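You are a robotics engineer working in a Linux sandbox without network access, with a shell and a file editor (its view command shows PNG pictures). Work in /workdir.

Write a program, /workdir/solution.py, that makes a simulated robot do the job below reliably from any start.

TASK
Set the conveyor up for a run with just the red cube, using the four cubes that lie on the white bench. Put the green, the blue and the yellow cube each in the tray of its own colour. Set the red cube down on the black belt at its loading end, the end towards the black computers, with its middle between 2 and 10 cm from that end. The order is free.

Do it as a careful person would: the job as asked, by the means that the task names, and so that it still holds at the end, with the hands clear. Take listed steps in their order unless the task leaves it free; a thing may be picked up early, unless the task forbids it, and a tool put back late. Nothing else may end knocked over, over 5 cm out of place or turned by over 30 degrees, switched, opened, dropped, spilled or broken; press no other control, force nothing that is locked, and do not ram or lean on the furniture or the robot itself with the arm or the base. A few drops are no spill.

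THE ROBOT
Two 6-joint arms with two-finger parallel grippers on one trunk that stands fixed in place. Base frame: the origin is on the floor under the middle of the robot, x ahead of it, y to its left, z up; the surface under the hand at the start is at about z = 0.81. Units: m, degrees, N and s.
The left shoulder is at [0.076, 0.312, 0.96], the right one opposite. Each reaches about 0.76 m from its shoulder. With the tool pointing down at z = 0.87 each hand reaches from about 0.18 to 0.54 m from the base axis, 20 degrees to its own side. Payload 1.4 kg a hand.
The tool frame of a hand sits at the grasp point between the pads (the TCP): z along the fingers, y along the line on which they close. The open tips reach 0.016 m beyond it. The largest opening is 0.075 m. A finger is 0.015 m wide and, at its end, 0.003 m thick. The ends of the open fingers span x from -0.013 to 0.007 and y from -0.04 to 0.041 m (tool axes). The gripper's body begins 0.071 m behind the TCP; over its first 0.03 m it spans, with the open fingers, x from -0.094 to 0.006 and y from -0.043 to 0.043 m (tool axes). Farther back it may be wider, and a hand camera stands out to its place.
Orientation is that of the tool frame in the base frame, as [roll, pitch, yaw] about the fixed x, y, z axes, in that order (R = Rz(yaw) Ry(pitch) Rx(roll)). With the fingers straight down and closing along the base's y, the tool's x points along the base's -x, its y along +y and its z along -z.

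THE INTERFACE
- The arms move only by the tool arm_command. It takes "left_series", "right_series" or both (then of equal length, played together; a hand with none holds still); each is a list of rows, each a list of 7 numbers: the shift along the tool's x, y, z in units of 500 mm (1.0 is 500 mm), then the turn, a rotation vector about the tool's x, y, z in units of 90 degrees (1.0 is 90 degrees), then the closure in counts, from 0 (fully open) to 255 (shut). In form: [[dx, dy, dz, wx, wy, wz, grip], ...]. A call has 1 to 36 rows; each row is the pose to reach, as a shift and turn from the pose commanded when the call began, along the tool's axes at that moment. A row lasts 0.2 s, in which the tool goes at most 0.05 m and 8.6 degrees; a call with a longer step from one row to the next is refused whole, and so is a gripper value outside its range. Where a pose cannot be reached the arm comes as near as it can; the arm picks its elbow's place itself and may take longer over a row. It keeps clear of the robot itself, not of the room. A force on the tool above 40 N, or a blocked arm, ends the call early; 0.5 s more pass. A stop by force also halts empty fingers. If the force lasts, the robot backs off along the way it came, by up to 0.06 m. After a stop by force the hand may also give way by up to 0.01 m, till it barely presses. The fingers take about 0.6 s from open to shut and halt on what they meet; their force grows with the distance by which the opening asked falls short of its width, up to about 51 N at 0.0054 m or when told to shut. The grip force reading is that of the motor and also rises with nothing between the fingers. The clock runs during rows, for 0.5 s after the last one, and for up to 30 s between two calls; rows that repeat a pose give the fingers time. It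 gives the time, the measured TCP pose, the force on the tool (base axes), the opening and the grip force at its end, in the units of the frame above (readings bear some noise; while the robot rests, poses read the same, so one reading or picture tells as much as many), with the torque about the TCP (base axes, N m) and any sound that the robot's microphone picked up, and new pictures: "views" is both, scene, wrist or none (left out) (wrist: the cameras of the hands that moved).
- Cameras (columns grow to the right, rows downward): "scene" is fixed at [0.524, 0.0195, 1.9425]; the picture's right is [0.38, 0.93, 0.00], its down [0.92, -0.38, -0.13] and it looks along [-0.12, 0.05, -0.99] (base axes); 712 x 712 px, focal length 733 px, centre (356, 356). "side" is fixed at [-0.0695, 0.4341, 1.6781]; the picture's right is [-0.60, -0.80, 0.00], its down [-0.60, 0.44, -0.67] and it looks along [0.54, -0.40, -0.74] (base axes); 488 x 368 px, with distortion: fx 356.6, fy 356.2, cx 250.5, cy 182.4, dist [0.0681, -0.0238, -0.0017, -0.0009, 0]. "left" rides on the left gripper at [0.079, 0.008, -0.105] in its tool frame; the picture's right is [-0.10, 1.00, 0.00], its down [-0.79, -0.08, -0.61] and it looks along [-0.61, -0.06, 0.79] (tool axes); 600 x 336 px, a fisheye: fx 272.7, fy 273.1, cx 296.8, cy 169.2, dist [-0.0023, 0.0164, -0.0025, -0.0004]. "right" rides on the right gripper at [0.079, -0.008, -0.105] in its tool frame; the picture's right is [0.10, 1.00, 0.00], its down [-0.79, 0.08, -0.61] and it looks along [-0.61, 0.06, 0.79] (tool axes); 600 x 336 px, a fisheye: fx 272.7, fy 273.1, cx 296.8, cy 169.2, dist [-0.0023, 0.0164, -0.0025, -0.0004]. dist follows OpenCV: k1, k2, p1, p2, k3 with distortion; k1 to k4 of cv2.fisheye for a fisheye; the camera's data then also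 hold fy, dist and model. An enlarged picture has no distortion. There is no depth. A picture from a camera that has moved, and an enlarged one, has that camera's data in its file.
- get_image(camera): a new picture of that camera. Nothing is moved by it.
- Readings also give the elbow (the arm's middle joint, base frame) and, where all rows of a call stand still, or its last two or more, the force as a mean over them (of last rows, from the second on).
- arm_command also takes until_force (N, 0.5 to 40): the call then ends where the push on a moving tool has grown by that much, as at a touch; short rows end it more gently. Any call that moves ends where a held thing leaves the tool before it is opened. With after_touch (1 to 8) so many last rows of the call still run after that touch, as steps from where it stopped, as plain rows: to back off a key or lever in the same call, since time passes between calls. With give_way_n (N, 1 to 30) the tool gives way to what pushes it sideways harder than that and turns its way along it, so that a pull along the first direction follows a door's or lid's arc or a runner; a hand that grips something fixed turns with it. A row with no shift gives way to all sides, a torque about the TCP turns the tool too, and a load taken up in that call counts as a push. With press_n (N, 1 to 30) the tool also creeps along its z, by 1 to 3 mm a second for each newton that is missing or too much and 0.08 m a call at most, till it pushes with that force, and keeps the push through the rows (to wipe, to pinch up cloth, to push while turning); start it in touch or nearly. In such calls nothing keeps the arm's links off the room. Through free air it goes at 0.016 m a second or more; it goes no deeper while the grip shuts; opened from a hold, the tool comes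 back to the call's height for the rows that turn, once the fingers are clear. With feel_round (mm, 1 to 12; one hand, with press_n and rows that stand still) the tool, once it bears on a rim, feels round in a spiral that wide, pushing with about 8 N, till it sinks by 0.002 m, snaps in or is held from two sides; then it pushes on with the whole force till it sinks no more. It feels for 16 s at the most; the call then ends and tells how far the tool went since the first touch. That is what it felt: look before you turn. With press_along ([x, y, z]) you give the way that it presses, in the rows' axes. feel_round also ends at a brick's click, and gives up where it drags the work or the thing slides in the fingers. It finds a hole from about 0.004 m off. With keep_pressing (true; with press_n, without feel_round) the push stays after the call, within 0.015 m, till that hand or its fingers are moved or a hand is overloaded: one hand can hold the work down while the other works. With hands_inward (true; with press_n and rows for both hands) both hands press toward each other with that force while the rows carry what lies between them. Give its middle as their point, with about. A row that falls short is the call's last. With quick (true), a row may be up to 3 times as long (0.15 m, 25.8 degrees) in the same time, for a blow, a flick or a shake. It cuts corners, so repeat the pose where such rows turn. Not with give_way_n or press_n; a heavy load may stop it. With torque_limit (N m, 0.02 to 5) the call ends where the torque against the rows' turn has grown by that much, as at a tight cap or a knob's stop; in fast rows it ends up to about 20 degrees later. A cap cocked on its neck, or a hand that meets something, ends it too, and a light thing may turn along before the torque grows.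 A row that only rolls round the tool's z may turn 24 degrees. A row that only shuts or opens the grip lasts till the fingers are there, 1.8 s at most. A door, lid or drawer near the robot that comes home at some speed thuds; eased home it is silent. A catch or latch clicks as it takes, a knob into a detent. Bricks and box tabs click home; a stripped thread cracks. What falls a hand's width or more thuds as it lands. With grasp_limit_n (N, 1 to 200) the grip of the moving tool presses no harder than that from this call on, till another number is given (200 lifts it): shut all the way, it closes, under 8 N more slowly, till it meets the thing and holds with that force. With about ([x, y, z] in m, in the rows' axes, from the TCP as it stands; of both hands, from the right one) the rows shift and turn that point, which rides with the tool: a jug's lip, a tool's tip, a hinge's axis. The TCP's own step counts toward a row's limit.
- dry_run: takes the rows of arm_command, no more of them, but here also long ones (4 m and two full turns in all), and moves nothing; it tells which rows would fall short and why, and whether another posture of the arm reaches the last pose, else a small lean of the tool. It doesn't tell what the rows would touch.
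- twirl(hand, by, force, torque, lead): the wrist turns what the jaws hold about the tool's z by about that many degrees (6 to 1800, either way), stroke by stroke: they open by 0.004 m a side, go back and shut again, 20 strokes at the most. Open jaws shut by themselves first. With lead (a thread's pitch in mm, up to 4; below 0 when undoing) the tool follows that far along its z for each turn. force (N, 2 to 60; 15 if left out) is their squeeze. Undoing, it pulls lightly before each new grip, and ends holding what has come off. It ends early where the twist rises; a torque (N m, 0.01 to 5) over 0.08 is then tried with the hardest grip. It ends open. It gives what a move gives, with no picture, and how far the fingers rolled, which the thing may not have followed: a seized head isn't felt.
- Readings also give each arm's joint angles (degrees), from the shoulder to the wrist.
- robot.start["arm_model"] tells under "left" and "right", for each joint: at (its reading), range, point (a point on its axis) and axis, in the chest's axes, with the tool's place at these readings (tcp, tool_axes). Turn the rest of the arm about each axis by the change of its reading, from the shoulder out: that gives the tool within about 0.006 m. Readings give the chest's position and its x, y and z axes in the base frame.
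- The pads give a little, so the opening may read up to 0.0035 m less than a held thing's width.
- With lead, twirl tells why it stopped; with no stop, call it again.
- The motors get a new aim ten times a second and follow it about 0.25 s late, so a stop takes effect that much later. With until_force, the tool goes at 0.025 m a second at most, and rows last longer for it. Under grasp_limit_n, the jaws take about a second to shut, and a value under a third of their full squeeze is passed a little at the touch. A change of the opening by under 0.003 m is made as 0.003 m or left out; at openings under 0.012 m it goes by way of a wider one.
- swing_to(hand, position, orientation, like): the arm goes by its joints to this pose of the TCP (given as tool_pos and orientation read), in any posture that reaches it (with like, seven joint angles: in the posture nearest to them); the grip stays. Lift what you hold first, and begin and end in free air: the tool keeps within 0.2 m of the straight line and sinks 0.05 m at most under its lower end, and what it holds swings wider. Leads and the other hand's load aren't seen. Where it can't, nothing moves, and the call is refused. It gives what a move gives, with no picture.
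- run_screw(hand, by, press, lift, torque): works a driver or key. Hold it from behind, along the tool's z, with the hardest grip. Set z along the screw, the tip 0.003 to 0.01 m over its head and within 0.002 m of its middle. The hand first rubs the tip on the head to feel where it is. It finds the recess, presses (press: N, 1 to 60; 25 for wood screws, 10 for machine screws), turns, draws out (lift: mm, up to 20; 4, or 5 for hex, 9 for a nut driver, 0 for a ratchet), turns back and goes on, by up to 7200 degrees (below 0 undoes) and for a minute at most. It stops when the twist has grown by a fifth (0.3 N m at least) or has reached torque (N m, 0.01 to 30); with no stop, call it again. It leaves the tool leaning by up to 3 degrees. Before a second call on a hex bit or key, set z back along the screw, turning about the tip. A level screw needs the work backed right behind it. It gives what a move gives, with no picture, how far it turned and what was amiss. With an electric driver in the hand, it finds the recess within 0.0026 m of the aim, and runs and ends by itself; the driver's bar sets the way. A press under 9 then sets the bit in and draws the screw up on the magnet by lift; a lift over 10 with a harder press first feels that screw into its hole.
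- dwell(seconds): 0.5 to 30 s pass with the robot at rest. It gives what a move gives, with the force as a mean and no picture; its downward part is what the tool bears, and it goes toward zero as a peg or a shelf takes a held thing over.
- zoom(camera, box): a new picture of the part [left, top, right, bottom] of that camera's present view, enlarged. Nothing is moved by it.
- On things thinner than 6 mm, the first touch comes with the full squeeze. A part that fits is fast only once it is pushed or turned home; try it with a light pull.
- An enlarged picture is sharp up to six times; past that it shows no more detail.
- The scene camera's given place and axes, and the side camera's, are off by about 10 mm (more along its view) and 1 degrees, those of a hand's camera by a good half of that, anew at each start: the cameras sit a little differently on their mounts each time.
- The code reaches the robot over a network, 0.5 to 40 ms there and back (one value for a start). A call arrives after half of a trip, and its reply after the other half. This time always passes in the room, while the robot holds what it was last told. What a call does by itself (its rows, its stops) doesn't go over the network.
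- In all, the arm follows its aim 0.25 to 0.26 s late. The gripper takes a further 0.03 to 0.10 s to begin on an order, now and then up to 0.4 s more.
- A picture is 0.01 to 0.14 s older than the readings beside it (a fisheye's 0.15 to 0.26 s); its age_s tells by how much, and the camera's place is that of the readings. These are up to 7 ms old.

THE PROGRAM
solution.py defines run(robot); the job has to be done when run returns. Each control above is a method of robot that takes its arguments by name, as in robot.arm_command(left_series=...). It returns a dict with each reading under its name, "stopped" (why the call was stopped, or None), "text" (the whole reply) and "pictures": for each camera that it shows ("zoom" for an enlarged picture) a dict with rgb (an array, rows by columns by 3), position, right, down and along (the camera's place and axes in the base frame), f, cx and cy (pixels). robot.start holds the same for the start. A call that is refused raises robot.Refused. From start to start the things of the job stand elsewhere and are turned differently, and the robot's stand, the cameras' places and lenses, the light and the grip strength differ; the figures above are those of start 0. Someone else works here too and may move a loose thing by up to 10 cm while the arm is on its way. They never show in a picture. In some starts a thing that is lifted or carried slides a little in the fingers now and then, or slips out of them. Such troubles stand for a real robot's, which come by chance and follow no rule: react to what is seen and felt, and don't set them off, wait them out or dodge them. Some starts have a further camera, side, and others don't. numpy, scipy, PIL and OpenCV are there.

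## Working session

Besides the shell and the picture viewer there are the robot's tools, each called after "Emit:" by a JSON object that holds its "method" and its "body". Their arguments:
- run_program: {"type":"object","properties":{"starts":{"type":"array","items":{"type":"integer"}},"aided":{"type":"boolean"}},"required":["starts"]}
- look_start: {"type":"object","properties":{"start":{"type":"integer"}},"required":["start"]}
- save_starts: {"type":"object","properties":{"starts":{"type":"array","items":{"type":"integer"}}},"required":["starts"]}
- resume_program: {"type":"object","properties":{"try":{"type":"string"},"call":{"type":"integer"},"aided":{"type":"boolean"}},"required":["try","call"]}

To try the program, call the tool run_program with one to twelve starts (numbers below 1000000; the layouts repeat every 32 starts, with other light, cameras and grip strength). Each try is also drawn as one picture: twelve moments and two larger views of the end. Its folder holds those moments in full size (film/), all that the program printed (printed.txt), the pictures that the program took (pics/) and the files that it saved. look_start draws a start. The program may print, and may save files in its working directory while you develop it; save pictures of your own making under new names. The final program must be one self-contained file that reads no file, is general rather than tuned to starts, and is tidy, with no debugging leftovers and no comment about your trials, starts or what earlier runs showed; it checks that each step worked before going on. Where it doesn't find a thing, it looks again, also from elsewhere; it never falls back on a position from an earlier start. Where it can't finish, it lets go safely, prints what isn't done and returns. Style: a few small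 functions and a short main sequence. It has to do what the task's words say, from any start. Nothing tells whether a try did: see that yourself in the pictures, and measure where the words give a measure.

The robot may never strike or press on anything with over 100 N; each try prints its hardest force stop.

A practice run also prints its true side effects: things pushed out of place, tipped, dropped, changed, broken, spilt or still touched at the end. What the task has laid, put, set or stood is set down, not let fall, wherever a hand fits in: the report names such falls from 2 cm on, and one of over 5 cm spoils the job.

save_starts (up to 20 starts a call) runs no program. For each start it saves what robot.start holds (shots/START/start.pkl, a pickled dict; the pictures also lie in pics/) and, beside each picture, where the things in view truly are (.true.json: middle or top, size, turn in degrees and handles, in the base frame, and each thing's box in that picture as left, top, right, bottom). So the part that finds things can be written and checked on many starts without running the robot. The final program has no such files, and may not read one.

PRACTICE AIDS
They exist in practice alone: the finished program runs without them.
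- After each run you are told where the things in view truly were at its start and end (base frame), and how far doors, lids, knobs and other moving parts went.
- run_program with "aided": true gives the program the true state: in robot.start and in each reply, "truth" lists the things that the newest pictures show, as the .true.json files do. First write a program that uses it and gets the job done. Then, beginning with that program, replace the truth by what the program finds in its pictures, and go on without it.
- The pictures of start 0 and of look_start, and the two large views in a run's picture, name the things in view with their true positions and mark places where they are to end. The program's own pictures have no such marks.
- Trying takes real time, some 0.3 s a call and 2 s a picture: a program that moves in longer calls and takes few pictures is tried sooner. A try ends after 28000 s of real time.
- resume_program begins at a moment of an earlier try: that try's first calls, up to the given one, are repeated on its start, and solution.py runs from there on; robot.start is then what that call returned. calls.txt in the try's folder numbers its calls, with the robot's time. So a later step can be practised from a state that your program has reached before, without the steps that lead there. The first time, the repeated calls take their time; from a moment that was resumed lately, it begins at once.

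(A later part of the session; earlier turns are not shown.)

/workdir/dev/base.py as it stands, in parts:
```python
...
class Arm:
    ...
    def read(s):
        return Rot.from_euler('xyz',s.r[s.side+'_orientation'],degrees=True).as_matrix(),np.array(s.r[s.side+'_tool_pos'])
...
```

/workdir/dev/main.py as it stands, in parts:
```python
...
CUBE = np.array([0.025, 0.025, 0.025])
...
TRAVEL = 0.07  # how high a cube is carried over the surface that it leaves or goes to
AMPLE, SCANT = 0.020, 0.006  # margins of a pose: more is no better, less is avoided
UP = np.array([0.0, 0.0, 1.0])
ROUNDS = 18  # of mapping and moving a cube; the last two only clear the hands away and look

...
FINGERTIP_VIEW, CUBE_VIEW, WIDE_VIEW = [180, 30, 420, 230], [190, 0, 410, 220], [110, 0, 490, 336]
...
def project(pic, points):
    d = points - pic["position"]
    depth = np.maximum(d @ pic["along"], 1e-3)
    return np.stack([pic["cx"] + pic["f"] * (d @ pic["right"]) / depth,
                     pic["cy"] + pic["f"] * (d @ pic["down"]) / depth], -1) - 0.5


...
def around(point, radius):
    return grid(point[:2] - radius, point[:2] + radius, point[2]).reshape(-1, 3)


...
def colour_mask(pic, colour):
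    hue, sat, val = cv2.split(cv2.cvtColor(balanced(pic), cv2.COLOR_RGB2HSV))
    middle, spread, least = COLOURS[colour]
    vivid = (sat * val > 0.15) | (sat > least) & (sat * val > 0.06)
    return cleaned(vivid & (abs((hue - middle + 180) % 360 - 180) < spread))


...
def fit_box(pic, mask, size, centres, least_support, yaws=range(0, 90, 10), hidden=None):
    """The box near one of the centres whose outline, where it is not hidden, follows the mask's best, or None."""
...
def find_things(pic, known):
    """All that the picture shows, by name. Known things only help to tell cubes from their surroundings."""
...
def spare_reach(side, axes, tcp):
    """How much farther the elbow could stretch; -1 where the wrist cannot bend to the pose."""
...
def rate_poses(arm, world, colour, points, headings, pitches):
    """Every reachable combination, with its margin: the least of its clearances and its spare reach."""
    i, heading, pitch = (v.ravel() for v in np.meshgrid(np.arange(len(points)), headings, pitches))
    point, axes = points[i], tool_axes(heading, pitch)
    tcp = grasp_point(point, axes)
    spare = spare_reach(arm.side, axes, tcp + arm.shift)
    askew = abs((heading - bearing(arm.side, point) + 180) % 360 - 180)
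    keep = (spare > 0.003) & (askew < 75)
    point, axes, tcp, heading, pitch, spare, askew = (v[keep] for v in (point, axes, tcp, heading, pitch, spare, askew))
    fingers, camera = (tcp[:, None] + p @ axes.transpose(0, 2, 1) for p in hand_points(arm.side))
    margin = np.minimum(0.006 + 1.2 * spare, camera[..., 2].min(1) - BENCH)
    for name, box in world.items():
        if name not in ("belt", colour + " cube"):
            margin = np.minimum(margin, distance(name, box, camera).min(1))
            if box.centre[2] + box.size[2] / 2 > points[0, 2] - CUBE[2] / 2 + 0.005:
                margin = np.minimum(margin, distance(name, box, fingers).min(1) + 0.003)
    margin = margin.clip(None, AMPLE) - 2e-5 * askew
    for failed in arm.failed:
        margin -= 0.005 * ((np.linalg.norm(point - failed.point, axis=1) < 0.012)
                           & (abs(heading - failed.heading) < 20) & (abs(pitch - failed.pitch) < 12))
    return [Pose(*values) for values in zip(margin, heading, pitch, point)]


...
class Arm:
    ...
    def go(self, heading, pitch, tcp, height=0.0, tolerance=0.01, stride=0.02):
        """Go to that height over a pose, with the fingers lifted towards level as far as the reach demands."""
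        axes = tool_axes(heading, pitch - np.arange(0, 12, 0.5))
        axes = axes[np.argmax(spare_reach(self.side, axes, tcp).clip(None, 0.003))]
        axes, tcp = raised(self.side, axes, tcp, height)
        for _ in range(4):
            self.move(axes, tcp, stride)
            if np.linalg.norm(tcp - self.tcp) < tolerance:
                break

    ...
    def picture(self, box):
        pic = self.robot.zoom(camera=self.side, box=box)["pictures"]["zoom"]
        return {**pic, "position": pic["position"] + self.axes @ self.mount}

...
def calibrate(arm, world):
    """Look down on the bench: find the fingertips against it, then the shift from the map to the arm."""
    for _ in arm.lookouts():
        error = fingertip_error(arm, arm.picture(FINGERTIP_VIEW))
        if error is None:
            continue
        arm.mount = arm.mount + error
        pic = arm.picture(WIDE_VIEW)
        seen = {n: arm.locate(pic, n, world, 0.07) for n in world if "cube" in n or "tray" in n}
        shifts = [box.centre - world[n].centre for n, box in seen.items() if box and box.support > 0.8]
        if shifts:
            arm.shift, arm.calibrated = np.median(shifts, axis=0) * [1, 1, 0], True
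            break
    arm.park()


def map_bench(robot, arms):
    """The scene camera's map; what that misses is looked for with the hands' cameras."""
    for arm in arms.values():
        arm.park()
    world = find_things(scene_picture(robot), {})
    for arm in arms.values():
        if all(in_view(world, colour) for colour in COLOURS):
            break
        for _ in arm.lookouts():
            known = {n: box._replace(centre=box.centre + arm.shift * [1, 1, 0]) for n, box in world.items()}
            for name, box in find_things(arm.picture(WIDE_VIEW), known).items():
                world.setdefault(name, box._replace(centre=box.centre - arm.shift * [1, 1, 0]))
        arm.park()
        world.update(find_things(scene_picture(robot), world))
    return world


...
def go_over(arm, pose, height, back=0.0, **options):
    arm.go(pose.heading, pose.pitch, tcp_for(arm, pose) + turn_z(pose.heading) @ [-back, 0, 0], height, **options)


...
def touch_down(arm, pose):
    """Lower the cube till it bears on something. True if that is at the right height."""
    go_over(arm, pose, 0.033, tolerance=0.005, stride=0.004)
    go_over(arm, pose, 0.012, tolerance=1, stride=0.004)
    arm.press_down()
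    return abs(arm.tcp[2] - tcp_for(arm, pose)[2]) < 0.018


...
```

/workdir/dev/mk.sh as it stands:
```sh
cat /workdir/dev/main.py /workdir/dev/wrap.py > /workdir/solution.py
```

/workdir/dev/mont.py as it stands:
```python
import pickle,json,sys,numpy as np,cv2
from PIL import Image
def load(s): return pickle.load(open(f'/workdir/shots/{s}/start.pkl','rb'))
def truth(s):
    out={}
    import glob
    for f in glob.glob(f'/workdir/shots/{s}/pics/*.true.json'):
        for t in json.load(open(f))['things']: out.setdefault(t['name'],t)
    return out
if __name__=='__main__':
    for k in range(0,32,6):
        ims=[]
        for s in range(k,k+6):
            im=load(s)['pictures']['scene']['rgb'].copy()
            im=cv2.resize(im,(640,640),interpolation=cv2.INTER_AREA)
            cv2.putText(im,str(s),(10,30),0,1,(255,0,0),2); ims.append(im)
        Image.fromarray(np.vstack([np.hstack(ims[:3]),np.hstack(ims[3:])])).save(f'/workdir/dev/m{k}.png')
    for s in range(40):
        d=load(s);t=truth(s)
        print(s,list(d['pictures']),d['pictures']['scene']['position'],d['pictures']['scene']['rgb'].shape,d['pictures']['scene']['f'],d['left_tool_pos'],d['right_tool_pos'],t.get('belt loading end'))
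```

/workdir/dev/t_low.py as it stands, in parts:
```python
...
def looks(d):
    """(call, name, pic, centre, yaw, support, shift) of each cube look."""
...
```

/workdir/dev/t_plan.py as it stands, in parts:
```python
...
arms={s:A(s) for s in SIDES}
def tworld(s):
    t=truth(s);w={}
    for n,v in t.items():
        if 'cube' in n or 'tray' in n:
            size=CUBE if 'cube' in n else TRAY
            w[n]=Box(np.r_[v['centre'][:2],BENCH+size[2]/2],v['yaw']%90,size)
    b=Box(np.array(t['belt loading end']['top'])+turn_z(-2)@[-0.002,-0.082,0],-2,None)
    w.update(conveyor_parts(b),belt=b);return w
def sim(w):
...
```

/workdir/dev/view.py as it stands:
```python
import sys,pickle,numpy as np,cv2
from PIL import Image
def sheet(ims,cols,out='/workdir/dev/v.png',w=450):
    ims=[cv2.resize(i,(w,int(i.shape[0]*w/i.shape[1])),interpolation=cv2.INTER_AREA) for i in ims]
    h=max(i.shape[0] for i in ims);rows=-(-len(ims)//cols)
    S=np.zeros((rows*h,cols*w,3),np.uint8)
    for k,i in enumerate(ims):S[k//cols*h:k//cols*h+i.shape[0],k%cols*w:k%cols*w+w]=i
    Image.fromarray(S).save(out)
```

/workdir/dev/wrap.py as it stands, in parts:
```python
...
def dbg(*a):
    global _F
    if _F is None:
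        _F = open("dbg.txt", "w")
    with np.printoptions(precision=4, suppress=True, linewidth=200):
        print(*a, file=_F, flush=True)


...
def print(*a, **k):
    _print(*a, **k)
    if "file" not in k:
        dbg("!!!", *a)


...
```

```bash
cd /workdir/dev; python summ.py 014_start17 014_start18 014_start14; for s in 17 18; do grep -B6 -A3 "^[0-9].*passed its limit" /workdir/runs/014_start$s/dbg.txt | cut -c1-150; echo; done
```

```text
== 014_start14
 calTrue,[0.0131,-0.0231,-0.],[0.0156,-0.0024,-0.0082] calTrue,[-0.0025,-0.0207,-0.],[-0.0075,-0.004,0.0089]
 #13 red r m19 h7 p42: c0.77(5,-14,-21) c1.00(10,-16,-17) w239 TDT p24(4,2,-2)
 #39 green r m18 h6 p58: c1.00(5,-16,-18) c1.00(8,-17,-13) w239 t1.00(0,-14,-15) t0.93(2,-15,-12) TDT p66(12,0,0)
 #64 yellow l m18 h-42 p56: c1.00(8,-15,4) c1.00(6,-17,3) w241 t1.00(9,-4,3) t0.92(8,-8,0) TDT p66(7,1,-6)
 #91 blue r m17 h42 p52: c1.00(4,-12,-18) c1.00(8,-12,-14) w239 [#106 the blue tray has been moved] t1.00(13,-24,-16) t1.00(14,-23,-14) TDT p52(9,7,-2)
== 014_start17
 calTrue,[-0.001,-0.0349,0.],[-0.0083,0.0009,0.0038] calTrue,[-0.0045,-0.0085,-0.],[-0.0031,0.0013,0.0085]
 #13 red r m18 h69 p42: c1.00(2,-11,-3) c1.00(1,-10,-2) w239 TDT p22(5,1,6)
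 #38 green r m17 h1 p52: c1.00(-2,-18,-2) c1.00(-1,-19,-2) w239 t1.00(-4,-22,-2) t0.95(-6,-20,-3) TDT p52(7,1,-5)
 #65 blue r m17 h41 p52: c1.00(-2,-13,-2) c1.00(-2,-12,-1) w243 t1.00(-0,-10,-1) t0.94(1,-11,-1) TDT p52(6,5,-0)
 #91 yellow l m16 h15 p52: c1.00(-5,-31,18) c1.00(0,-29,22) [#99 the left arm was stopped: stopped in row 3 (left hand): the force on the tool passed i]
 #103 yellow l m10 h-76 p38: c1.00(3,-23,23) NONE#108 [#108 the yellow cube is not seen where the map has it] [#109 the left arm was stopped: stopped in row 2 (left hand): the force on the tool passed i]
 #113 yellow l m16 h-56 p52: c1.00(-1,-26,22) c1.00(-1,-28,20) w239 t0.90(-2,-26,13) t0.93(-3,-22,9) TDT p66(2,0,-8)
== 014_start18
 calTrue,[-0.0096,0.0062,-0.],[-0.0031,-0.0012,0.0092] calTrue,[-0.0066,0.0211,0.],[0.0037,0.0056,0.]
 #21 blue l m17 h-62 p60: c0.96(-20,-6,-5) c0.96(-20,-3,-5) w241 t0.92(-22,2,-5) t0.93(-22,3,-5) TDT p66(3,-3,-2)
 #46 yellow l m17 h-80 p60: c0.80(-20,-2,-3) c0.85(-20,-1,-4) w241 t0.89(-11,0,-6) t0.93(-10,-2,-4) TDT p66(6,-0,-4)
 #73 green r m13 h-10 p40: c0.96(-13,20,20) c0.95(-6,21,21) [#82 the right arm was stopped: stopped in row 1 (right hand): the force on the tool passed]
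 #86 green r m9 h64 p40: c1.00(-16,18,19) c1.00(-17,18,18) w241 t1.00(-11,10,22) t1.00(-12,11,17) TDT p48(9,2,-1)
 #111 red r m10 h60 p42: c1.00(-18,15,20) c1.00(-20,16,16) w241 TDT p19(2,2,18)
   > locate yellow cube [0.603  0.0965 0.9302] 20 s1.00 [-0.0053 -0.0308  0.0177]
95 204.2 l pick/go_over 8 [0.595, 0.0927, 0.9709] [-178.1, 40.4, -164.1] F [-11.8, 5.1, -4.0] w 0.0441 
96 zoom pick/aim_at_cube/picture {'camera': 'left', 'box': [190, 0, 410, 220]}
   > locate yellow cube [0.6087 0.0988 0.9348] 20 s1.00 [ 0.0004 -0.0286  0.0223]
97 206.0 l pick/go_over 6 [0.6071, 0.0967, 0.9718] [-177.2, 40.6, -162.9] F [-10.7, 5.0, -3.1] w 0.0441 
98 207.5 l pick/go_over 5 [0.5974, 0.1008, 0.9522] [179.5, 37.5, -165.0] F [-22.3, 11.2, -10.1] w 0.0441 
99 208.6 l pick/go_over 8 [0.5928, 0.1021, 0.9366] [177.5, 35.5, -166.2] F [2.8, -1.9, 1.9] w 0.0441 stopped in row 3 (left hand): the force on the to
!!! the left arm was stopped: stopped in row 3 (left hand): the force on the tool passed its limit at 40 N (the readings are from after the stop); the
100 211.1 l map_bench/park/rise 10 [0.5918, 0.1029, 1.0052] [-176.3, 41.4, -162.4] F [1.4, -1.5, -0.8] w 0.0441 
101 216.3 l map_bench/park 23 [0.1989, 0.548, 1.0274] [-178.9, 20.2, -119.5] F [-1.0, -3.0, -1.2] w 0.0749 
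--
106 zoom pick/aim_at_cube/picture {'camera': 'left', 'box': [190, 0, 410, 220]}
   > locate yellow cube [0.6111 0.1066 0.9353] 17 s1.00 [ 0.0034 -0.0227  0.0228]
107 229.4 l pick/go_over 9 [0.6092, 0.111, 0.9813] [173.3, 54.0, 98.1] F [-22.1, 2.4, -8.1] w 0.0441 
108 zoom pick/aim_at_cube/picture {'camera': 'left', 'box': [190, 0, 410, 220]}
   > locate yellow cube None None
!!! the yellow cube is not seen where the map has it
109 230.2 l map_bench/park/rise 5 [0.603, 0.1123, 0.9614] [178.7, 53.0, 102.4] F [5.5, -0.7, 0.5] w 0.0441 stopped in row 2 (left hand): the force on 
!!! the left arm was stopped: stopped in row 2 (left hand): the force on the tool passed its limit at 40 N (the readings are from after the stop); the
110 232.2 l map_bench/park/rise 7 [0.6045, 0.1121, 0.9998] [171.2, 54.2, 96.5] F [11.2, -0.6, 2.2] w 0.0441 
111 238.9 l map_bench/park 31 [0.1989, 0.5483, 1.0284] [-178.4, 20.5, -120.2] F [-0.8, -2.7, -2.9] w 0.0749 

   > locate green cube [ 0.6081 -0.0051  0.9321] 72 s0.96 [-0.0133  0.0203  0.0196]
78 161.8 r pick/go_over 7 [0.5993, 0.0002, 0.9835] [175.1, 53.1, 165.8] F [-11.1, -7.9, -3.8] w 0.0439 
79 163.3 r pick/go_over 5 [0.6028, -0.0052, 0.9759] [176.1, 52.5, 166.4] F [2.6, 1.2, 1.0] w 0.0439 
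80 zoom pick/aim_at_cube/picture {'camera': 'right', 'box': [190, 0, 410, 220]}
   > locate green cube [ 0.6149 -0.0046  0.9331] 73 s0.95 [-0.0065  0.0207  0.0206]
81 165.3 r pick/go_over 7 [0.6076, -0.004, 0.9595] [177.7, 51.5, 167.8] F [-27.3, -19.5, -10.3] w 0.0439 
82 165.9 r pick/go_over 8 [0.6051, -0.0054, 0.9398] [-179.5, 49.9, 169.9] F [11.6, 9.6, 1.6] w 0.0439 stopped in row 1 (right hand): the force on the 
!!! the right arm was stopped: stopped in row 1 (right hand): the force on the tool passed its limit at 40 N (the readings are from after the stop); t
83 167.2 l map_bench/park 4 [0.1993, 0.5496, 1.029] [-179.8, 20.2, -119.9] F [-2.2, -2.0, -2.6] w 0.0749 
84 169.8 r map_bench/park/rise 10 [0.6043, -0.0055, 1.0093] [172.3, 54.4, 163.4] F [7.0, 5.2, 1.2] w 0.0439 
```

```bash
cd /workdir/dev; cat > t_force.py <<'EOF'
from main import *
import pickle,glob,sys,re
rows=[]
for d in sorted(sum((glob.glob(f'/workdir/runs/{a}*') for a in sys.argv[1:]),[])):
    L=pickle.load(open(d+'/log.pkl','rb'));prev={}
    for e in L:
        if e[1]!='arm_command':continue
        s='left' if 'left_series' in e[3] else 'right';r=e[4]
        A=Rotation.from_euler('xyz',r[s+'_orientation'],degrees=True).as_matrix()
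        sp=float(spare_reach(s,A,np.array(r[s+'_tool_pos'])))*1000
        rows.append((r[s+'_joint angles'][3],sp,np.linalg.norm(r[s+'_wrist_force'])))
        if r['stopped']:print(d[-8:],e[0],'stop; before',np.round(prev[s],1),'after',np.round(rows[-1],1))
        prev[s]=rows[-1]
    txt=open(d+'/dbg.txt').read().split('> plan')
    cal=[[float(l.split('[')[2].split(']')[0].split()[2])*1000 for l in c.splitlines() if '> locate' in l and 'None' not in l and float(l.split(' s')[1][:4])>0.8] for c in txt[0].split('> calibrate')[:2]]
    z={'left':[],'right':[]}
    for t in txt[1:]:
        side=re.search(r"side='(\w+)'",t)
        if side:z[side[1]]+=[float(l.split('[')[2].split(']')[0].split()[2])*1000 for l in t.splitlines() if '> locate' in l and 'cube' in l and 'None' not in l]
    print(d[-8:],' '.join(f"cal {np.median(c):.0f} (n{len(c)}) later {np.mean(z[s]) if z[s] else np.nan:.0f} |" for c,s in zip(cal,z)))
R=np.array(rows)
for a,b in ((0,20),(20,23),(23,26),(26,29),(29,32),(32,36),(36,42),(42,60)):
    k=(R[:,0]>=a)&(R[:,0]<b)
    if k.any():print(a,b,k.sum(),'spare',np.median(R[k,1]).round(1),'F',np.percentile(R[k,2],[50,90,100]).round(0))
EOF
python t_force.py 010 014 2>&1 | grep -v Warn
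```

```text
0_start1 35 stop; before [40.3 13.6  0.4] after [44.7 18.8  3.7]
0_start1 cal 3 (n4) later 3 | cal 3 (n4) later 6 |
_start10 119 stop; before [40.1 13.4  2.9] after [43.7 17.6  1.9]
_start10 cal 3 (n4) later 3 | cal 1 (n5) later 4 |
_start11 cal -7 (n5) later -3 | cal 7 (n3) later 11 |
0_start2 cal -10 (n4) later -6 | cal -5 (n5) later -1 |
0_start4 cal 2 (n4) later 5 | cal 6 (n4) later 10 |
0_start5 cal -17 (n4) later -7 | cal -13 (n6) later -6 |
0_start8 cal 9 (n3) later 8 | cal -3 (n5) later -0 |
0_start9 cal 1 (n4) later -0 | cal 3 (n3) later 2 |
4_start1 cal 2 (n4) later 3 | cal 3 (n4) later 6 |
_start10 cal 1 (n4) later 3 | cal 1 (n4) later 5 |
_start12 cal -4 (n2) later -2 | cal -2 (n3) later -4 |
_start13 cal 2 (n2) later 1 | cal 1 (n4) later 4 |
_start14 cal -6 (n2) later 3 | cal -18 (n5) later -17 |
_start16 cal -5 (n2) later -5 | cal -16 (n5) later -12 |
_start17 99 stop; before [29.5  4.8 26.9] after [30.   4.8  3.9]
_start17 109 stop; before [28.6  4.3 23.7] after [30.6  5.6  5.6]
_start17 cal 17 (n2) later 21 | cal -5 (n5) later -2 |
_start18 82 stop; before [28.9  4.6 35.1] after [29.9  4.9 15.1]
_start18 cal -11 (n5) later -4 | cal 20 (n2) later 19 |
20 23 3 spare 1.3 F [5. 6. 6.]
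23 26 27 spare 2.4 F [ 7. 13. 13.]
26 29 84 spare 3.8 F [ 7. 12. 35.]
29 32 77 spare 5.2 F [ 5. 11. 27.]
32 36 58 spare 8.1 F [ 6. 12. 18.]
36 42 194 spare 12.6 F [ 6. 10. 16.]
42 60 226 spare 19.6 F [ 5.  9. 15.]
```

```bash
cd /workdir/dev; python t_low.py 0.82 014
```

```text
3
```

View /workdir/dev/v.png

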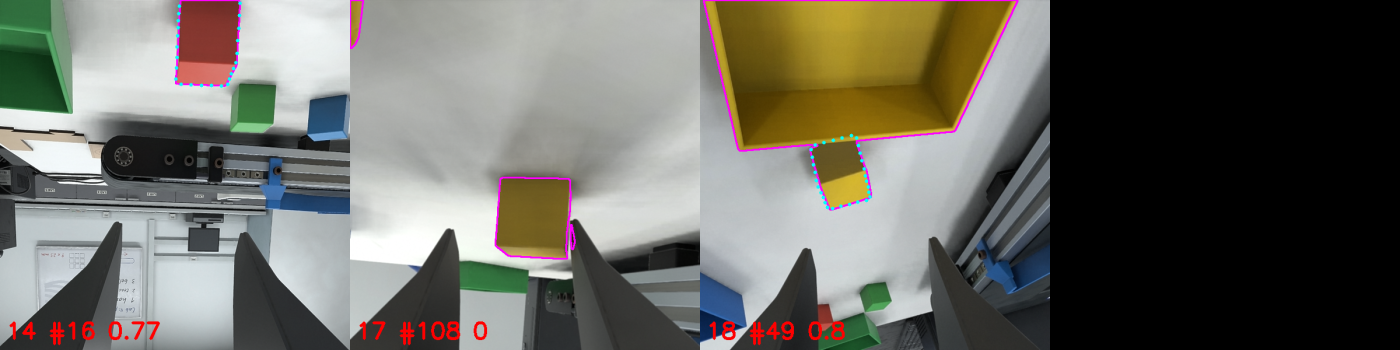

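```bash
cd /workdir/dev; cat > t_one.py <<'EOF'
from main import *
from t_low import looks
import pickle
d='/workdir/runs/014_start17';L={e[0]:e for e in pickle.load(open(d+'/log.pkl','rb'))}
for n,name,pic,c,yaw,s,sh in looks(d):
    if n not in (94,96,106,108):continue
    r=fit_box(pic,colour_mask(pic,'yellow'),CUBE,around(np.array([0.611,0.106,0.935]),0.04),0)
    print(n,r.centre,r.yaw,r.support)
for n in list(range(93,102))+list(range(105,111)):print(n,L[n][1],L[n][4].get('left_joint angles'),L[n][4].get('left_tool_pos'),L[n][4].get('left_ft_torque'),L[n][4].get('left_wrist_force'))
print(L[1][4]['text'][:0], pickle.load(open('/workdir/shots/17/start.pkl','rb'))['arm_model']['left'])
EOF
python t_one.py | cut -c1-900
```

```text
94 [0.6029341  0.09649847 0.93025643] 20.309732290381852 0.9999301041754333
96 [0.60876507 0.09880817 0.934804  ] 20.16039583947126 0.9996947405298178
106 [0.61112096 0.10653507 0.93528148] 17.3650099866134 0.9994679096775272Traceback (most recent call last):
  File "/workdir/dev/t_one.py", line 8, in <module>
    print(n,r.centre,r.yaw,r.support)
            ^^^^^^^^
AttributeError: 'NoneType' object has no attribute 'centre'
```

```bash
cd /workdir/dev; cat > t_one.py <<'EOF'
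from main import *
from t_low import looks
import pickle
d='/workdir/runs/014_start17';L={e[0]:e for e in pickle.load(open(d+'/log.pkl','rb'))}
for n,name,pic,c,yaw,s,sh in looks(d):
    if n not in (106,108):continue
    print(n,pic['position'],project(pic,np.array([0.611,0.106,0.935])),pic.get('age_s'))
for n in list(range(93,102))+list(range(105,111)):print(n,L[n][1],L[n][4].get('time_s'),L[n][4].get('left_joint angles'),L[n][4].get('left_tool_pos'),L[n][4].get('left_ft_torque'),L[n][4].get('left_wrist_force'))
print([j['range'] for j in pickle.load(open('/workdir/shots/17/start.pkl','rb'))['arm_model']['left']['joints']])
EOF
python t_one.py | cut -c1-900
```

```text
106 [0.57334155 0.26196618 1.01642821] [243.89707081 140.01858234] 0.233
108 [0.58862951 0.23321976 0.98195823] [254.21594939 234.60950804] 0.257
93 get_image None None None None None
94 zoom None None None None None
95 arm_command 204.2 [25.7, 52.0, 0.0, 36.8, 57.6, 113.9, 33.6] [0.595, 0.0927, 0.9709] [0.01, -0.1, 0.01] [-11.8, 5.1, -4.0]
96 zoom None None None None None
97 arm_command 206.0 [24.7, 56.8, 0.0, 27.7, 61.2, 113.3, 33.4] [0.6071, 0.0967, 0.9718] [0.01, -0.12, 0.02] [-10.7, 5.0, -3.1]
98 arm_command 207.5 [24.7, 57.5, 0.0, 29.5, 62.7, 113.3, 33.5] [0.5974, 0.1008, 0.9522] [0.02, -0.03, 0.01] [-22.3, 11.2, -10.1]
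99 arm_command 208.6 [24.8, 58.7, 0.0, 30.0, 63.6, 113.3, 33.5] [0.5928, 0.1021, 0.9366] [0.06, 0.06, -0.01] [2.8, -1.9, 1.9]
100 arm_command 211.1 [24.8, 50.4, 0.0, 32.3, 62.0, 113.4, 33.4] [0.5918, 0.1029, 1.0052] [0.01, 0.0, 0.02] [1.4, -1.5, -0.8]
101 arm_command 216.3 [-61.5, -5.5, 0.0, 98.9, 66.4, 88.6, -0.9] [0.1989, 0.548, 1.0274] [0.01, 0.01, 0.04] [-1.0, -3.0, -1.2]
105 get_image None None None None None
106 zoom None None None None None
107 arm_command 229.4 [9.4, 57.6, 0.0, 28.6, 62.6, 43.1, -55.3] [0.6092, 0.111, 0.9813] [0.0, -0.05, 0.05] [-22.1, 2.4, -8.1]
108 zoom None None None None None
109 arm_command 230.2 [9.3, 58.4, 0.0, 30.6, 63.2, 42.8, -55.3] [0.603, 0.1123, 0.9614] [-0.01, 0.09, -0.01] [5.5, -0.7, 0.5]
110 arm_command 232.2 [9.4, 54.8, 0.0, 29.9, 62.9, 43.2, -55.3] [0.6045, 0.1121, 0.9998] [0.05, 0.05, 0.02] [11.2, -0.6, 2.2]Traceback (most recent call last):
  File "/workdir/dev/t_one.py", line 9, in <module>
    print([j['range'] for j in pickle.load(open('/workdir/shots/17/start.pkl','rb'))['arm_model']['left']['joints']])
                               ~~~~~~~~~~~~~~~~~~~~~~~~~~~~~~~~~~~~~~~~~~~~~~~~~~~~~~~~~~~~~~~~~~~~~~~~~~^^^^^^^^^^
KeyError: 'joints'
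```

```bash
cd /workdir/dev; awk '/^[0-9]/{n=$1} /find_things/{match($0,/yellow cube[^;]*/); print n, substr($0,RSTART,RLENGTH)}' /workdir/runs/014_start17/dbg.txt | tail -9; cat t_plan.py
```

```text
77 yellow cube [0.6084 0.1274 0.9125] 24 s1.00
91 yellow cube [0.6083 0.1273 0.9125] 23 s1.00
93 
103 yellow cube [0.6077 0.1293 0.9125] 22 s1.00
105 yellow cube [0.6079 0.1293 0.9125] 17 s1.00
113 yellow cube [0.5959 0.1249 0.9125] 26 s1.00
116 yellow cube [0.5958 0.1246 0.9125] 20 s1.00
126 
138 yellow cube [0.5009 0.2438 0.9155] 35 s1.00
from main import *
from mont import load,truth
import time,sys
class A:
    def __init__(s,side):s.side=side;s.shift=np.zeros(3);s.failed=[]
arms={s:A(s) for s in SIDES}
def tworld(s):
    t=truth(s);w={}
    for n,v in t.items():
        if 'cube' in n or 'tray' in n:
            size=CUBE if 'cube' in n else TRAY
            w[n]=Box(np.r_[v['centre'][:2],BENCH+size[2]/2],v['yaw']%90,size)
    b=Box(np.array(t['belt loading end']['top'])+turn_z(-2)@[-0.002,-0.082,0],-2,None)
    w.update(conveyor_parts(b),belt=b);return w
def sim(w):
    todo=list(COLOURS);o=''
    for k in range(8):
        if not todo:break
        m=plan(arms,w,todo)
        if not m:o+=' STUCK '+str(todo);break
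        a=arms[m.side]
        p=max(goal_poses(a,w,m.colour),key=lambda p:with_tilt(p,m.pick)) if m.to_goal else relay_pose(a,arms,w,m.colour,m.pick.pitch)
        o+=f" {m.colour[0]}{m.side[0]}{'' if m.to_goal else '*'}({m.pick.pitch}:{m.pick.margin*1000:.0f} {p.pitch}:{p.margin*1000:.0f})"
        if m.to_goal:todo.remove(m.colour);del w[m.colour+' cube']
        else:w[m.colour+' cube']=Box(p.point,p.heading%90,CUBE)
    return o
if __name__=='__main__':
    for s in range(32):
        t0=time.time();print(s,sim(tworld(s)),f'{time.time()-t0:.1f}s')
```

```bash
cd /workdir/dev; python - <<'EOF'
s=open('main.py').read()
def rep(a,b):
    global s
    assert s.count(a)==1,(s.count(a),a)
    s=s.replace(a,b)
rep('''AMPLE, SCANT = 0.020, 0.006  # margins of a pose: more is no better, less is avoided
''','''AMPLE, SCANT = 0.020, 0.006  # margins of a pose: more is no better, less is avoided
SPARE = 0.007  # reach to keep in hand: a nearly straight arm jerks and reads false forces
''')
rep('keep = (spare > 0.003) & (askew < 75)','keep = (spare > SPARE) & (askew < 75)')
rep('np.minimum(0.006 + 1.2 * spare,','np.minimum(1.2 * spare,')
rep('.clip(None, 0.003))]','.clip(None, SPARE))]')
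rep('np.median(shifts, axis=0) * [1, 1, 0], True','np.median(shifts, axis=0), True')
rep('''            known = {n: box._replace(centre=box.centre + arm.shift * [1, 1, 0]) for n, box in world.items()}
            for name, box in find_things(arm.picture(WIDE_VIEW), known).items():
                world.setdefault(name, box._replace(centre=box.centre - arm.shift * [1, 1, 0]))
''','''            pic = arm.picture(WIDE_VIEW)
            world = {**find_things({**pic, "position": pic["position"] - arm.shift}, world), **world}
''')
open('main.py','w').write(s)
EOF
cat > t_plan2.py <<'EOF'
from t_plan import *
import re
from multiprocessing import Pool
def one(a):
    s,sh=a
    for x in arms.values():x.shift=np.array(sh)
    return sim(tworld(s))
if __name__=='__main__':
  for sh in ([0,0,0],[0,0,0.02],[0.008,0,0.022]):
    R=Pool(4).map(one,[(s,sh) for s in range(32)])
    m=[min(int(v) for v in re.findall(r':(-?\d+)',r)) for r in R]
    print(sh,sorted(m))
    for s,r in enumerate(R):
        if m[s]<7 or '*' in r or 'STUCK' in r:print('  ',s,r)
EOF
nproc; OMP_NUM_THREADS=1 python t_plan2.py
```

```text
2
[0, 0, 0] [8, 8, 9, 11, 11, 12, 12, 12, 12, 13, 13, 14, 14, 14, 14, 14, 14, 14, 15, 15, 15, 16, 16, 16, 16, 16, 16, 17, 17, 17, 17, 18]
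[0, 0, 0.02] [7, 8, 8, 9, 11, 11, 11, 11, 11, 11, 11, 11, 11, 11, 11, 11, 11, 13, 13, 14, 15, 15, 16, 16, 16, 16, 16, 17, 17, 17, 17, 18]
[0.008, 0, 0.022] [6, 6, 7, 7, 7, 7, 7, 7, 7, 7, 7, 7, 7, 8, 9, 9, 9, 10, 11, 12, 12, 14, 15, 15, 16, 16, 16, 16, 17, 17, 17, 17]
   4  yl(64:19 66:18) bl(68:19 68:17) gr(54:20 54:16) rr(42:19 17:6)
   10  yl(60:20 66:17) bl(52:20 52:16) gr(44:19 46:16) rr*(60:20 60:8) rr(42:20 17:7)
   24  br(54:16 54:16) yl(54:16 66:17) rr(42:19 19:14) gr(54:6 54:16)
   25  yl(64:19 66:18) bl(62:19 66:18) gl(50:17 50:16) rl*(60:20 60:8) rr(42:19 17:7)
```

```bash
cd /workdir/dev; python - <<'EOF'
s=open('main.py').read()
def rep(a,b):
    global s
    assert s.count(a)==1,(s.count(a),a)
    s=s.replace(a,b)
rep('''    go_over(arm, pose, 0.033, tolerance=0.005, stride=0.004)
    go_over(arm, pose, 0.012, tolerance=1, stride=0.004)
''','''    drift = 0.004  # the soft arm creeps ahead as it presses
    go_over(arm, pose, 0.033, back=drift, tolerance=0.005, stride=0.004)
    go_over(arm, pose, 0.012, back=drift, tolerance=np.inf, stride=0.004)
''')
open('main.py','w').write(s)
EOF
sh mk.sh
```

```text
(no output)
```

Emit:
{"method": "run_program", "body": {"starts": [17,18,19,20,22,23,25,26]}}

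```text
start 17: the program ran to its end; ended at 257 s after 123 calls; force stops 0; side effects: none; picture: runs/015_start17/film.png
truly, at the start (base frame, m): yellow cube middle [0.597, 0.112, 0.912], turned -157.0 degrees; yellow tray middle [0.487, 0.232, 0.916], turned -53.0 degrees; blue cube middle [0.584, -0.009, 0.912], turned 133.0 degrees; blue tray middle [0.448, 0.013, 0.916], turned 80.0 degrees; green cube middle [0.611, -0.084, 0.912], turned 1.0 degrees; green tray middle [0.601, -0.23, 0.916], turned 61.0 degrees; red cube middle [0.497, -0.109, 0.912], turned -20.0 degrees; belt loading end top [0.754, -0.097, 0.955], turned -92.0 degrees
truly, at the end (base frame, m): yellow cube middle [0.487, 0.226, 0.915], turned -144.0 degrees; yellow tray middle [0.489, 0.232, 0.916], turned -53.0 degrees; blue cube middle [0.456, 0.009, 0.915], turned 168.0 degrees; blue tray middle [0.449, 0.013, 0.916], turned 80.0 degrees; green cube middle [0.548, -0.172, 0.915], turned 56.0 degrees; green tray middle [0.544, -0.166, 0.916], turned 60.0 degrees; red cube middle [0.746, -0.105, 0.967], turned -86.0 degrees; belt loading end top [0.754, -0.097, 0.955], turned -91.0 degrees
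truly, parts that move: stabiliser button slides from 0 (shut) to 2 (open) mm: -0 at the start, -0 to -0 on the way, -0 at the end; pump button slides from 0 (shut) to 2 (open) mm: -0 at the start, -0 to -0 on the way, -0 at the end; near computer button slides from 0 (shut) to 2 (open) mm: -0 at the start, -0 to -0 on the way, -0 at the end
the green tray has been moved

start 18: the program ran to its end; ended at 257 s after 128 calls; force stops 0; side effects: none; picture: runs/015_start18/film.png
truly, at the start (base frame, m): yellow cube middle [0.574, 0.201, 0.912], turned -171.0 degrees; yellow tray middle [0.583, 0.291, 0.916], turned 83.0 degrees; blue cube middle [0.574, 0.148, 0.912], turned 118.0 degrees; blue tray middle [0.42, 0.08, 0.916], turned -78.0 degrees; green cube middle [0.606, -0.026, 0.912], turned 161.0 degrees; green tray middle [0.563, -0.173, 0.916], turned -76.0 degrees; red cube middle [0.536, -0.048, 0.912], turned -30.0 degrees; belt loading end top [0.754, 0.003, 0.955], turned -92.0 degrees; stabiliser button middle [0.789, -0.353, 0.879], slid to -0.0 (shut 0.0, open 0.002); corner jig middle [0.814, -0.155, 0.901], turned -90.0 degrees; near computer button middle [0.758, -0.492, 1.048], slid to -0.0 (shut 0.0, open 0.002)
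truly, at the end (base frame, m): yellow cube middle [0.585, 0.288, 0.915], turned 171.0 degrees; yellow tray middle [0.588, 0.291, 0.916], turned 83.0 degrees; blue cube middle [0.416, 0.086, 0.915], turned 102.0 degrees; blue tray middle [0.417, 0.079, 0.916], turned -78.0 degrees; green cube middle [0.561, -0.175, 0.915], turned -166.0 degrees; green tray middle [0.569, -0.172, 0.916], turned -76.0 degrees; red cube middle [0.729, -0.015, 0.967], turned -65.0 degrees; belt loading end top [0.754, 0.003, 0.955], turned -91.0 degrees
truly, parts that move: stabiliser button slides from 0 (shut) to 2 (open) mm: -0 at the start, -0 to -0 on the way, -0 at the end; near computer button slides from 0 (shut) to 2 (open) mm: -0 at the start, -0 to -0 on the way, -0 at the end

start 19: the program ran to its end; ended at 243 s after 116 calls; force stops 0; side effects: none; picture: runs/015_start19/film.png
truly, at the start (base frame, m): yellow cube middle [0.587, 0.062, 0.912], turned -167.0 degrees; yellow tray middle [0.441, 0.28, 0.916], turned 122.0 degrees; blue cube middle [0.579, -0.01, 0.912], turned 156.0 degrees; blue tray middle [0.445, 0.06, 0.916], turned -71.0 degrees; green cube middle [0.619, -0.096, 0.912], turned -95.0 degrees; green tray middle [0.491, -0.234, 0.916], turned -157.0 degrees; red cube middle [0.504, -0.113, 0.912], turned 10.0 degrees; belt loading end top [0.754, -0.097, 0.955], turned -92.0 degrees
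truly, at the end (base frame, m): yellow cube middle [0.44, 0.277, 0.915], turned -154.0 degrees; yellow tray middle [0.442, 0.28, 0.916], turned 122.0 degrees; blue cube middle [0.448, 0.061, 0.915], turned 109.0 degrees; blue tray middle [0.447, 0.058, 0.916], turned -71.0 degrees; green cube middle [0.497, -0.232, 0.915], turned -65.0 degrees; green tray middle [0.496, -0.233, 0.916], turned -157.0 degrees; red cube middle [0.747, -0.104, 0.967], turned 15.0 degrees; belt loading end top [0.754, -0.097, 0.955], turned -91.0 degrees
truly, parts that move: stabiliser button slides from 0 (shut) to 2 (open) mm: -0 at the start, -0 to -0 on the way, -0 at the end

start 20: the program ran to its end; ended at 243 s after 117 calls; force stops 0; side effects: none; picture: runs/015_start20/film.png
truly, at the start (base frame, m): yellow cube middle [0.597, 0.274, 0.912], turned -144.0 degrees; yellow tray middle [0.478, 0.406, 0.916], turned -11.0 degrees; blue cube middle [0.592, 0.183, 0.912], turned 179.0 degrees; blue tray middle [0.488, 0.095, 0.916], turned -102.0 degrees; green cube middle [0.596, 0.045, 0.912], turned 95.0 degrees; green tray middle [0.471, -0.132, 0.916], turned -152.0 degrees; red cube middle [0.498, -0.014, 0.912], turned -164.0 degrees; belt loading end top [0.754, 0.003, 0.955], turned -92.0 degrees; stabiliser button middle [0.789, -0.353, 0.879], slid to -0.0 (shut 0.0, open 0.002); corner jig middle [0.814, -0.155, 0.901], turned -90.0 degrees; near computer button middle [0.758, -0.492, 1.048], slid to -0.0 (shut 0.0, open 0.002)
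truly, at the end (base frame, m): yellow cube middle [0.476, 0.407, 0.915], turned 171.0 degrees; yellow tray middle [0.478, 0.406, 0.916], turned -11.0 degrees; blue cube middle [0.487, 0.093, 0.915], turned 170.0 degrees; blue tray middle [0.488, 0.095, 0.916], turned -102.0 degrees; green cube middle [0.473, -0.132, 0.915], turned 31.0 degrees; green tray middle [0.475, -0.137, 0.916], turned -152.0 degrees; red cube middle [0.728, 0.001, 0.967], turned 157.0 degrees; belt loading end top [0.754, 0.003, 0.955], turned -91.0 degrees
truly, parts that move: stabiliser button slides from 0 (shut) to 2 (open) mm: -0 at the start, -0 to -0 on the way, -0 at the end; near computer button slides from 0 (shut) to 2 (open) mm: -0 at the start, -0 to -0 on the way, -0 at the end; pump button slides from 0 (shut) to 2 (open) mm: -0 at the start, -0 to -0 on the way, -0 at the end

start 22: the program ran to its end; ended at 261 s after 126 calls; force stops 0; side effects: none; picture: runs/015_start22/film.png
truly, at the start (base frame, m): yellow cube middle [0.586, 0.105, 0.912], turned 98.0 degrees; yellow tray middle [0.521, 0.372, 0.916], turned 149.0 degrees; blue cube middle [0.587, 0.026, 0.912], turned -85.0 degrees; blue tray middle [0.492, 0.046, 0.916], turned -142.0 degrees; green cube middle [0.591, -0.035, 0.912], turned -176.0 degrees; green tray middle [0.501, -0.183, 0.916], turned -151.0 degrees; red cube middle [0.498, -0.056, 0.912], turned -176.0 degrees; belt loading end top [0.754, -0.047, 0.955], turned -92.0 degrees
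truly, at the end (base frame, m): yellow cube middle [0.515, 0.374, 0.915], turned 59.0 degrees; yellow tray middle [0.521, 0.372, 0.916], turned 149.0 degrees; blue cube middle [0.486, 0.053, 0.915], turned -144.0 degrees; blue tray middle [0.492, 0.046, 0.916], turned -142.0 degrees; green cube middle [0.504, -0.184, 0.915], turned -148.0 degrees; green tray middle [0.504, -0.182, 0.916], turned -151.0 degrees; red cube middle [0.74, -0.052, 0.967], turned 112.0 degrees; belt loading end top [0.754, -0.047, 0.955], turned -91.0 degrees
truly, parts that move: stabiliser button slides from 0 (shut) to 2 (open) mm: -0 at the start, -0 to -0 on the way, -0 at the end; near computer button slides from 0 (shut) to 2 (open) mm: -0 at the start, -0 to -0 on the way, -0 at the end; pump button slides from 0 (shut) to 2 (open) mm: -0 at the start, -0 to -0 on the way, -0 at the end

start 23: the program ran to its end; ended at 266 s after 128 calls; force stops 0; side effects: none; picture: runs/015_start23/film.png
truly, at the start (base frame, m): yellow cube middle [0.598, 0.138, 0.912], turned 5.0 degrees; yellow tray middle [0.462, 0.3, 0.916], turned 72.0 degrees; blue cube middle [0.598, -0.016, 0.912], turned -39.0 degrees; blue tray middle [0.493, 0.001, 0.916], turned -3.0 degrees; green cube middle [0.602, -0.124, 0.912], turned 175.0 degrees; green tray middle [0.545, -0.256, 0.916], turned -84.0 degrees; red cube middle [0.536, -0.163, 0.912], turned -179.0 degrees; belt loading end top [0.754, -0.097, 0.955], turned -92.0 degrees
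truly, at the end (base frame, m): yellow cube middle [0.436, 0.26, 0.915], turned -18.0 degrees; yellow tray middle [0.44, 0.256, 0.916], turned 71.0 degrees; blue cube middle [0.494, 0.004, 0.915], turned -91.0 degrees; blue tray middle [0.493, 0.001, 0.916], turned -4.0 degrees; green cube middle [0.541, -0.257, 0.915], turned -177.0 degrees; green tray middle [0.547, -0.256, 0.916], turned -83.0 degrees; red cube middle [0.749, -0.102, 0.967], turned -164.0 degrees; belt loading end top [0.754, -0.097, 0.955], turned -91.0 degrees
truly, parts that move: stabiliser button slides from 0 (shut) to 2 (open) mm: -0 at the start, -0 to -0 on the way, -0 at the end; near computer button slides from 0 (shut) to 2 (open) mm: -0 at the start, -0 to -0 on the way, -0 at the end
the yellow tray has been moved
the bench has changed

start 25: the program ran to its end; ended at 245 s after 116 calls; force stops 0; side effects: none; picture: runs/015_start25/film.png
truly, at the start (base frame, m): yellow cube middle [0.564, 0.252, 0.912], turned 38.0 degrees; yellow tray middle [0.495, 0.403, 0.916], turned -101.0 degrees; blue cube middle [0.547, 0.145, 0.912], turned 25.0 degrees; blue tray middle [0.447, 0.119, 0.916], turned -129.0 degrees; green cube middle [0.562, 0.027, 0.912], turned 6.0 degrees; green tray middle [0.462, -0.111, 0.916], turned 62.0 degrees; red cube middle [0.515, -0.001, 0.912], turned -134.0 degrees; belt loading end top [0.754, 0.003, 0.955], turned -92.0 degrees; stabiliser button middle [0.789, -0.353, 0.879], slid to -0.0 (shut 0.0, open 0.002); corner jig middle [0.814, -0.155, 0.901], turned -90.0 degrees; near computer button middle [0.758, -0.492, 1.048], slid to -0.0 (shut 0.0, open 0.002)
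truly, at the end (base frame, m): yellow cube middle [0.489, 0.406, 0.915], turned -7.0 degrees; yellow tray middle [0.495, 0.403, 0.916], turned -101.0 degrees; blue cube middle [0.444, 0.122, 0.915], turned -38.0 degrees; blue tray middle [0.447, 0.119, 0.916], turned -129.0 degrees; green cube middle [0.46, -0.108, 0.915], turned -28.0 degrees; green tray middle [0.462, -0.111, 0.916], turned 62.0 degrees; red cube middle [0.733, -0.004, 0.967], turned -160.0 degrees; belt loading end top [0.754, 0.003, 0.955], turned -91.0 degrees
truly, parts that move: stabiliser button slides from 0 (shut) to 2 (open) mm: -0 at the start, -0 to -0 on the way, -0 at the end; near computer button slides from 0 (shut) to 2 (open) mm: -0 at the start, -0 to -0 on the way, -0 at the end

start 26: the program ran to its end; ended at 240 s after 115 calls; force stops 0; side effects: none; picture: runs/015_start26/film.png
truly, at the start (base frame, m): yellow cube middle [0.572, 0.183, 0.912], turned 114.0 degrees; yellow tray middle [0.416, 0.198, 0.916], turned 13.0 degrees; blue cube middle [0.592, 0.038, 0.912], turned -172.0 degrees; blue tray middle [0.491, 0.062, 0.916], turned -91.0 degrees; green cube middle [0.556, -0.102, 0.912], turned 19.0 degrees; green tray middle [0.456, -0.223, 0.916], turned 92.0 degrees; red cube middle [0.512, -0.125, 0.912], turned -84.0 degrees; belt loading end top [0.754, -0.097, 0.955], turned -92.0 degrees
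truly, at the end (base frame, m): yellow cube middle [0.421, 0.194, 0.915], turned 97.0 degrees; yellow tray middle [0.418, 0.197, 0.916], turned 12.0 degrees; blue cube middle [0.487, 0.059, 0.915], turned 177.0 degrees; blue tray middle [0.492, 0.063, 0.916], turned -91.0 degrees; green cube middle [0.457, -0.226, 0.915], turned -3.0 degrees; green tray middle [0.456, -0.223, 0.916], turned 92.0 degrees; red cube middle [0.747, -0.11, 0.967], turned -75.0 degrees; belt loading end top [0.754, -0.097, 0.955], turned -91.0 degrees
truly, parts that move: stabiliser button slides from 0 (shut) to 2 (open) mm: -0 at the start, -0 to -0 on the way, -0 at the end
```

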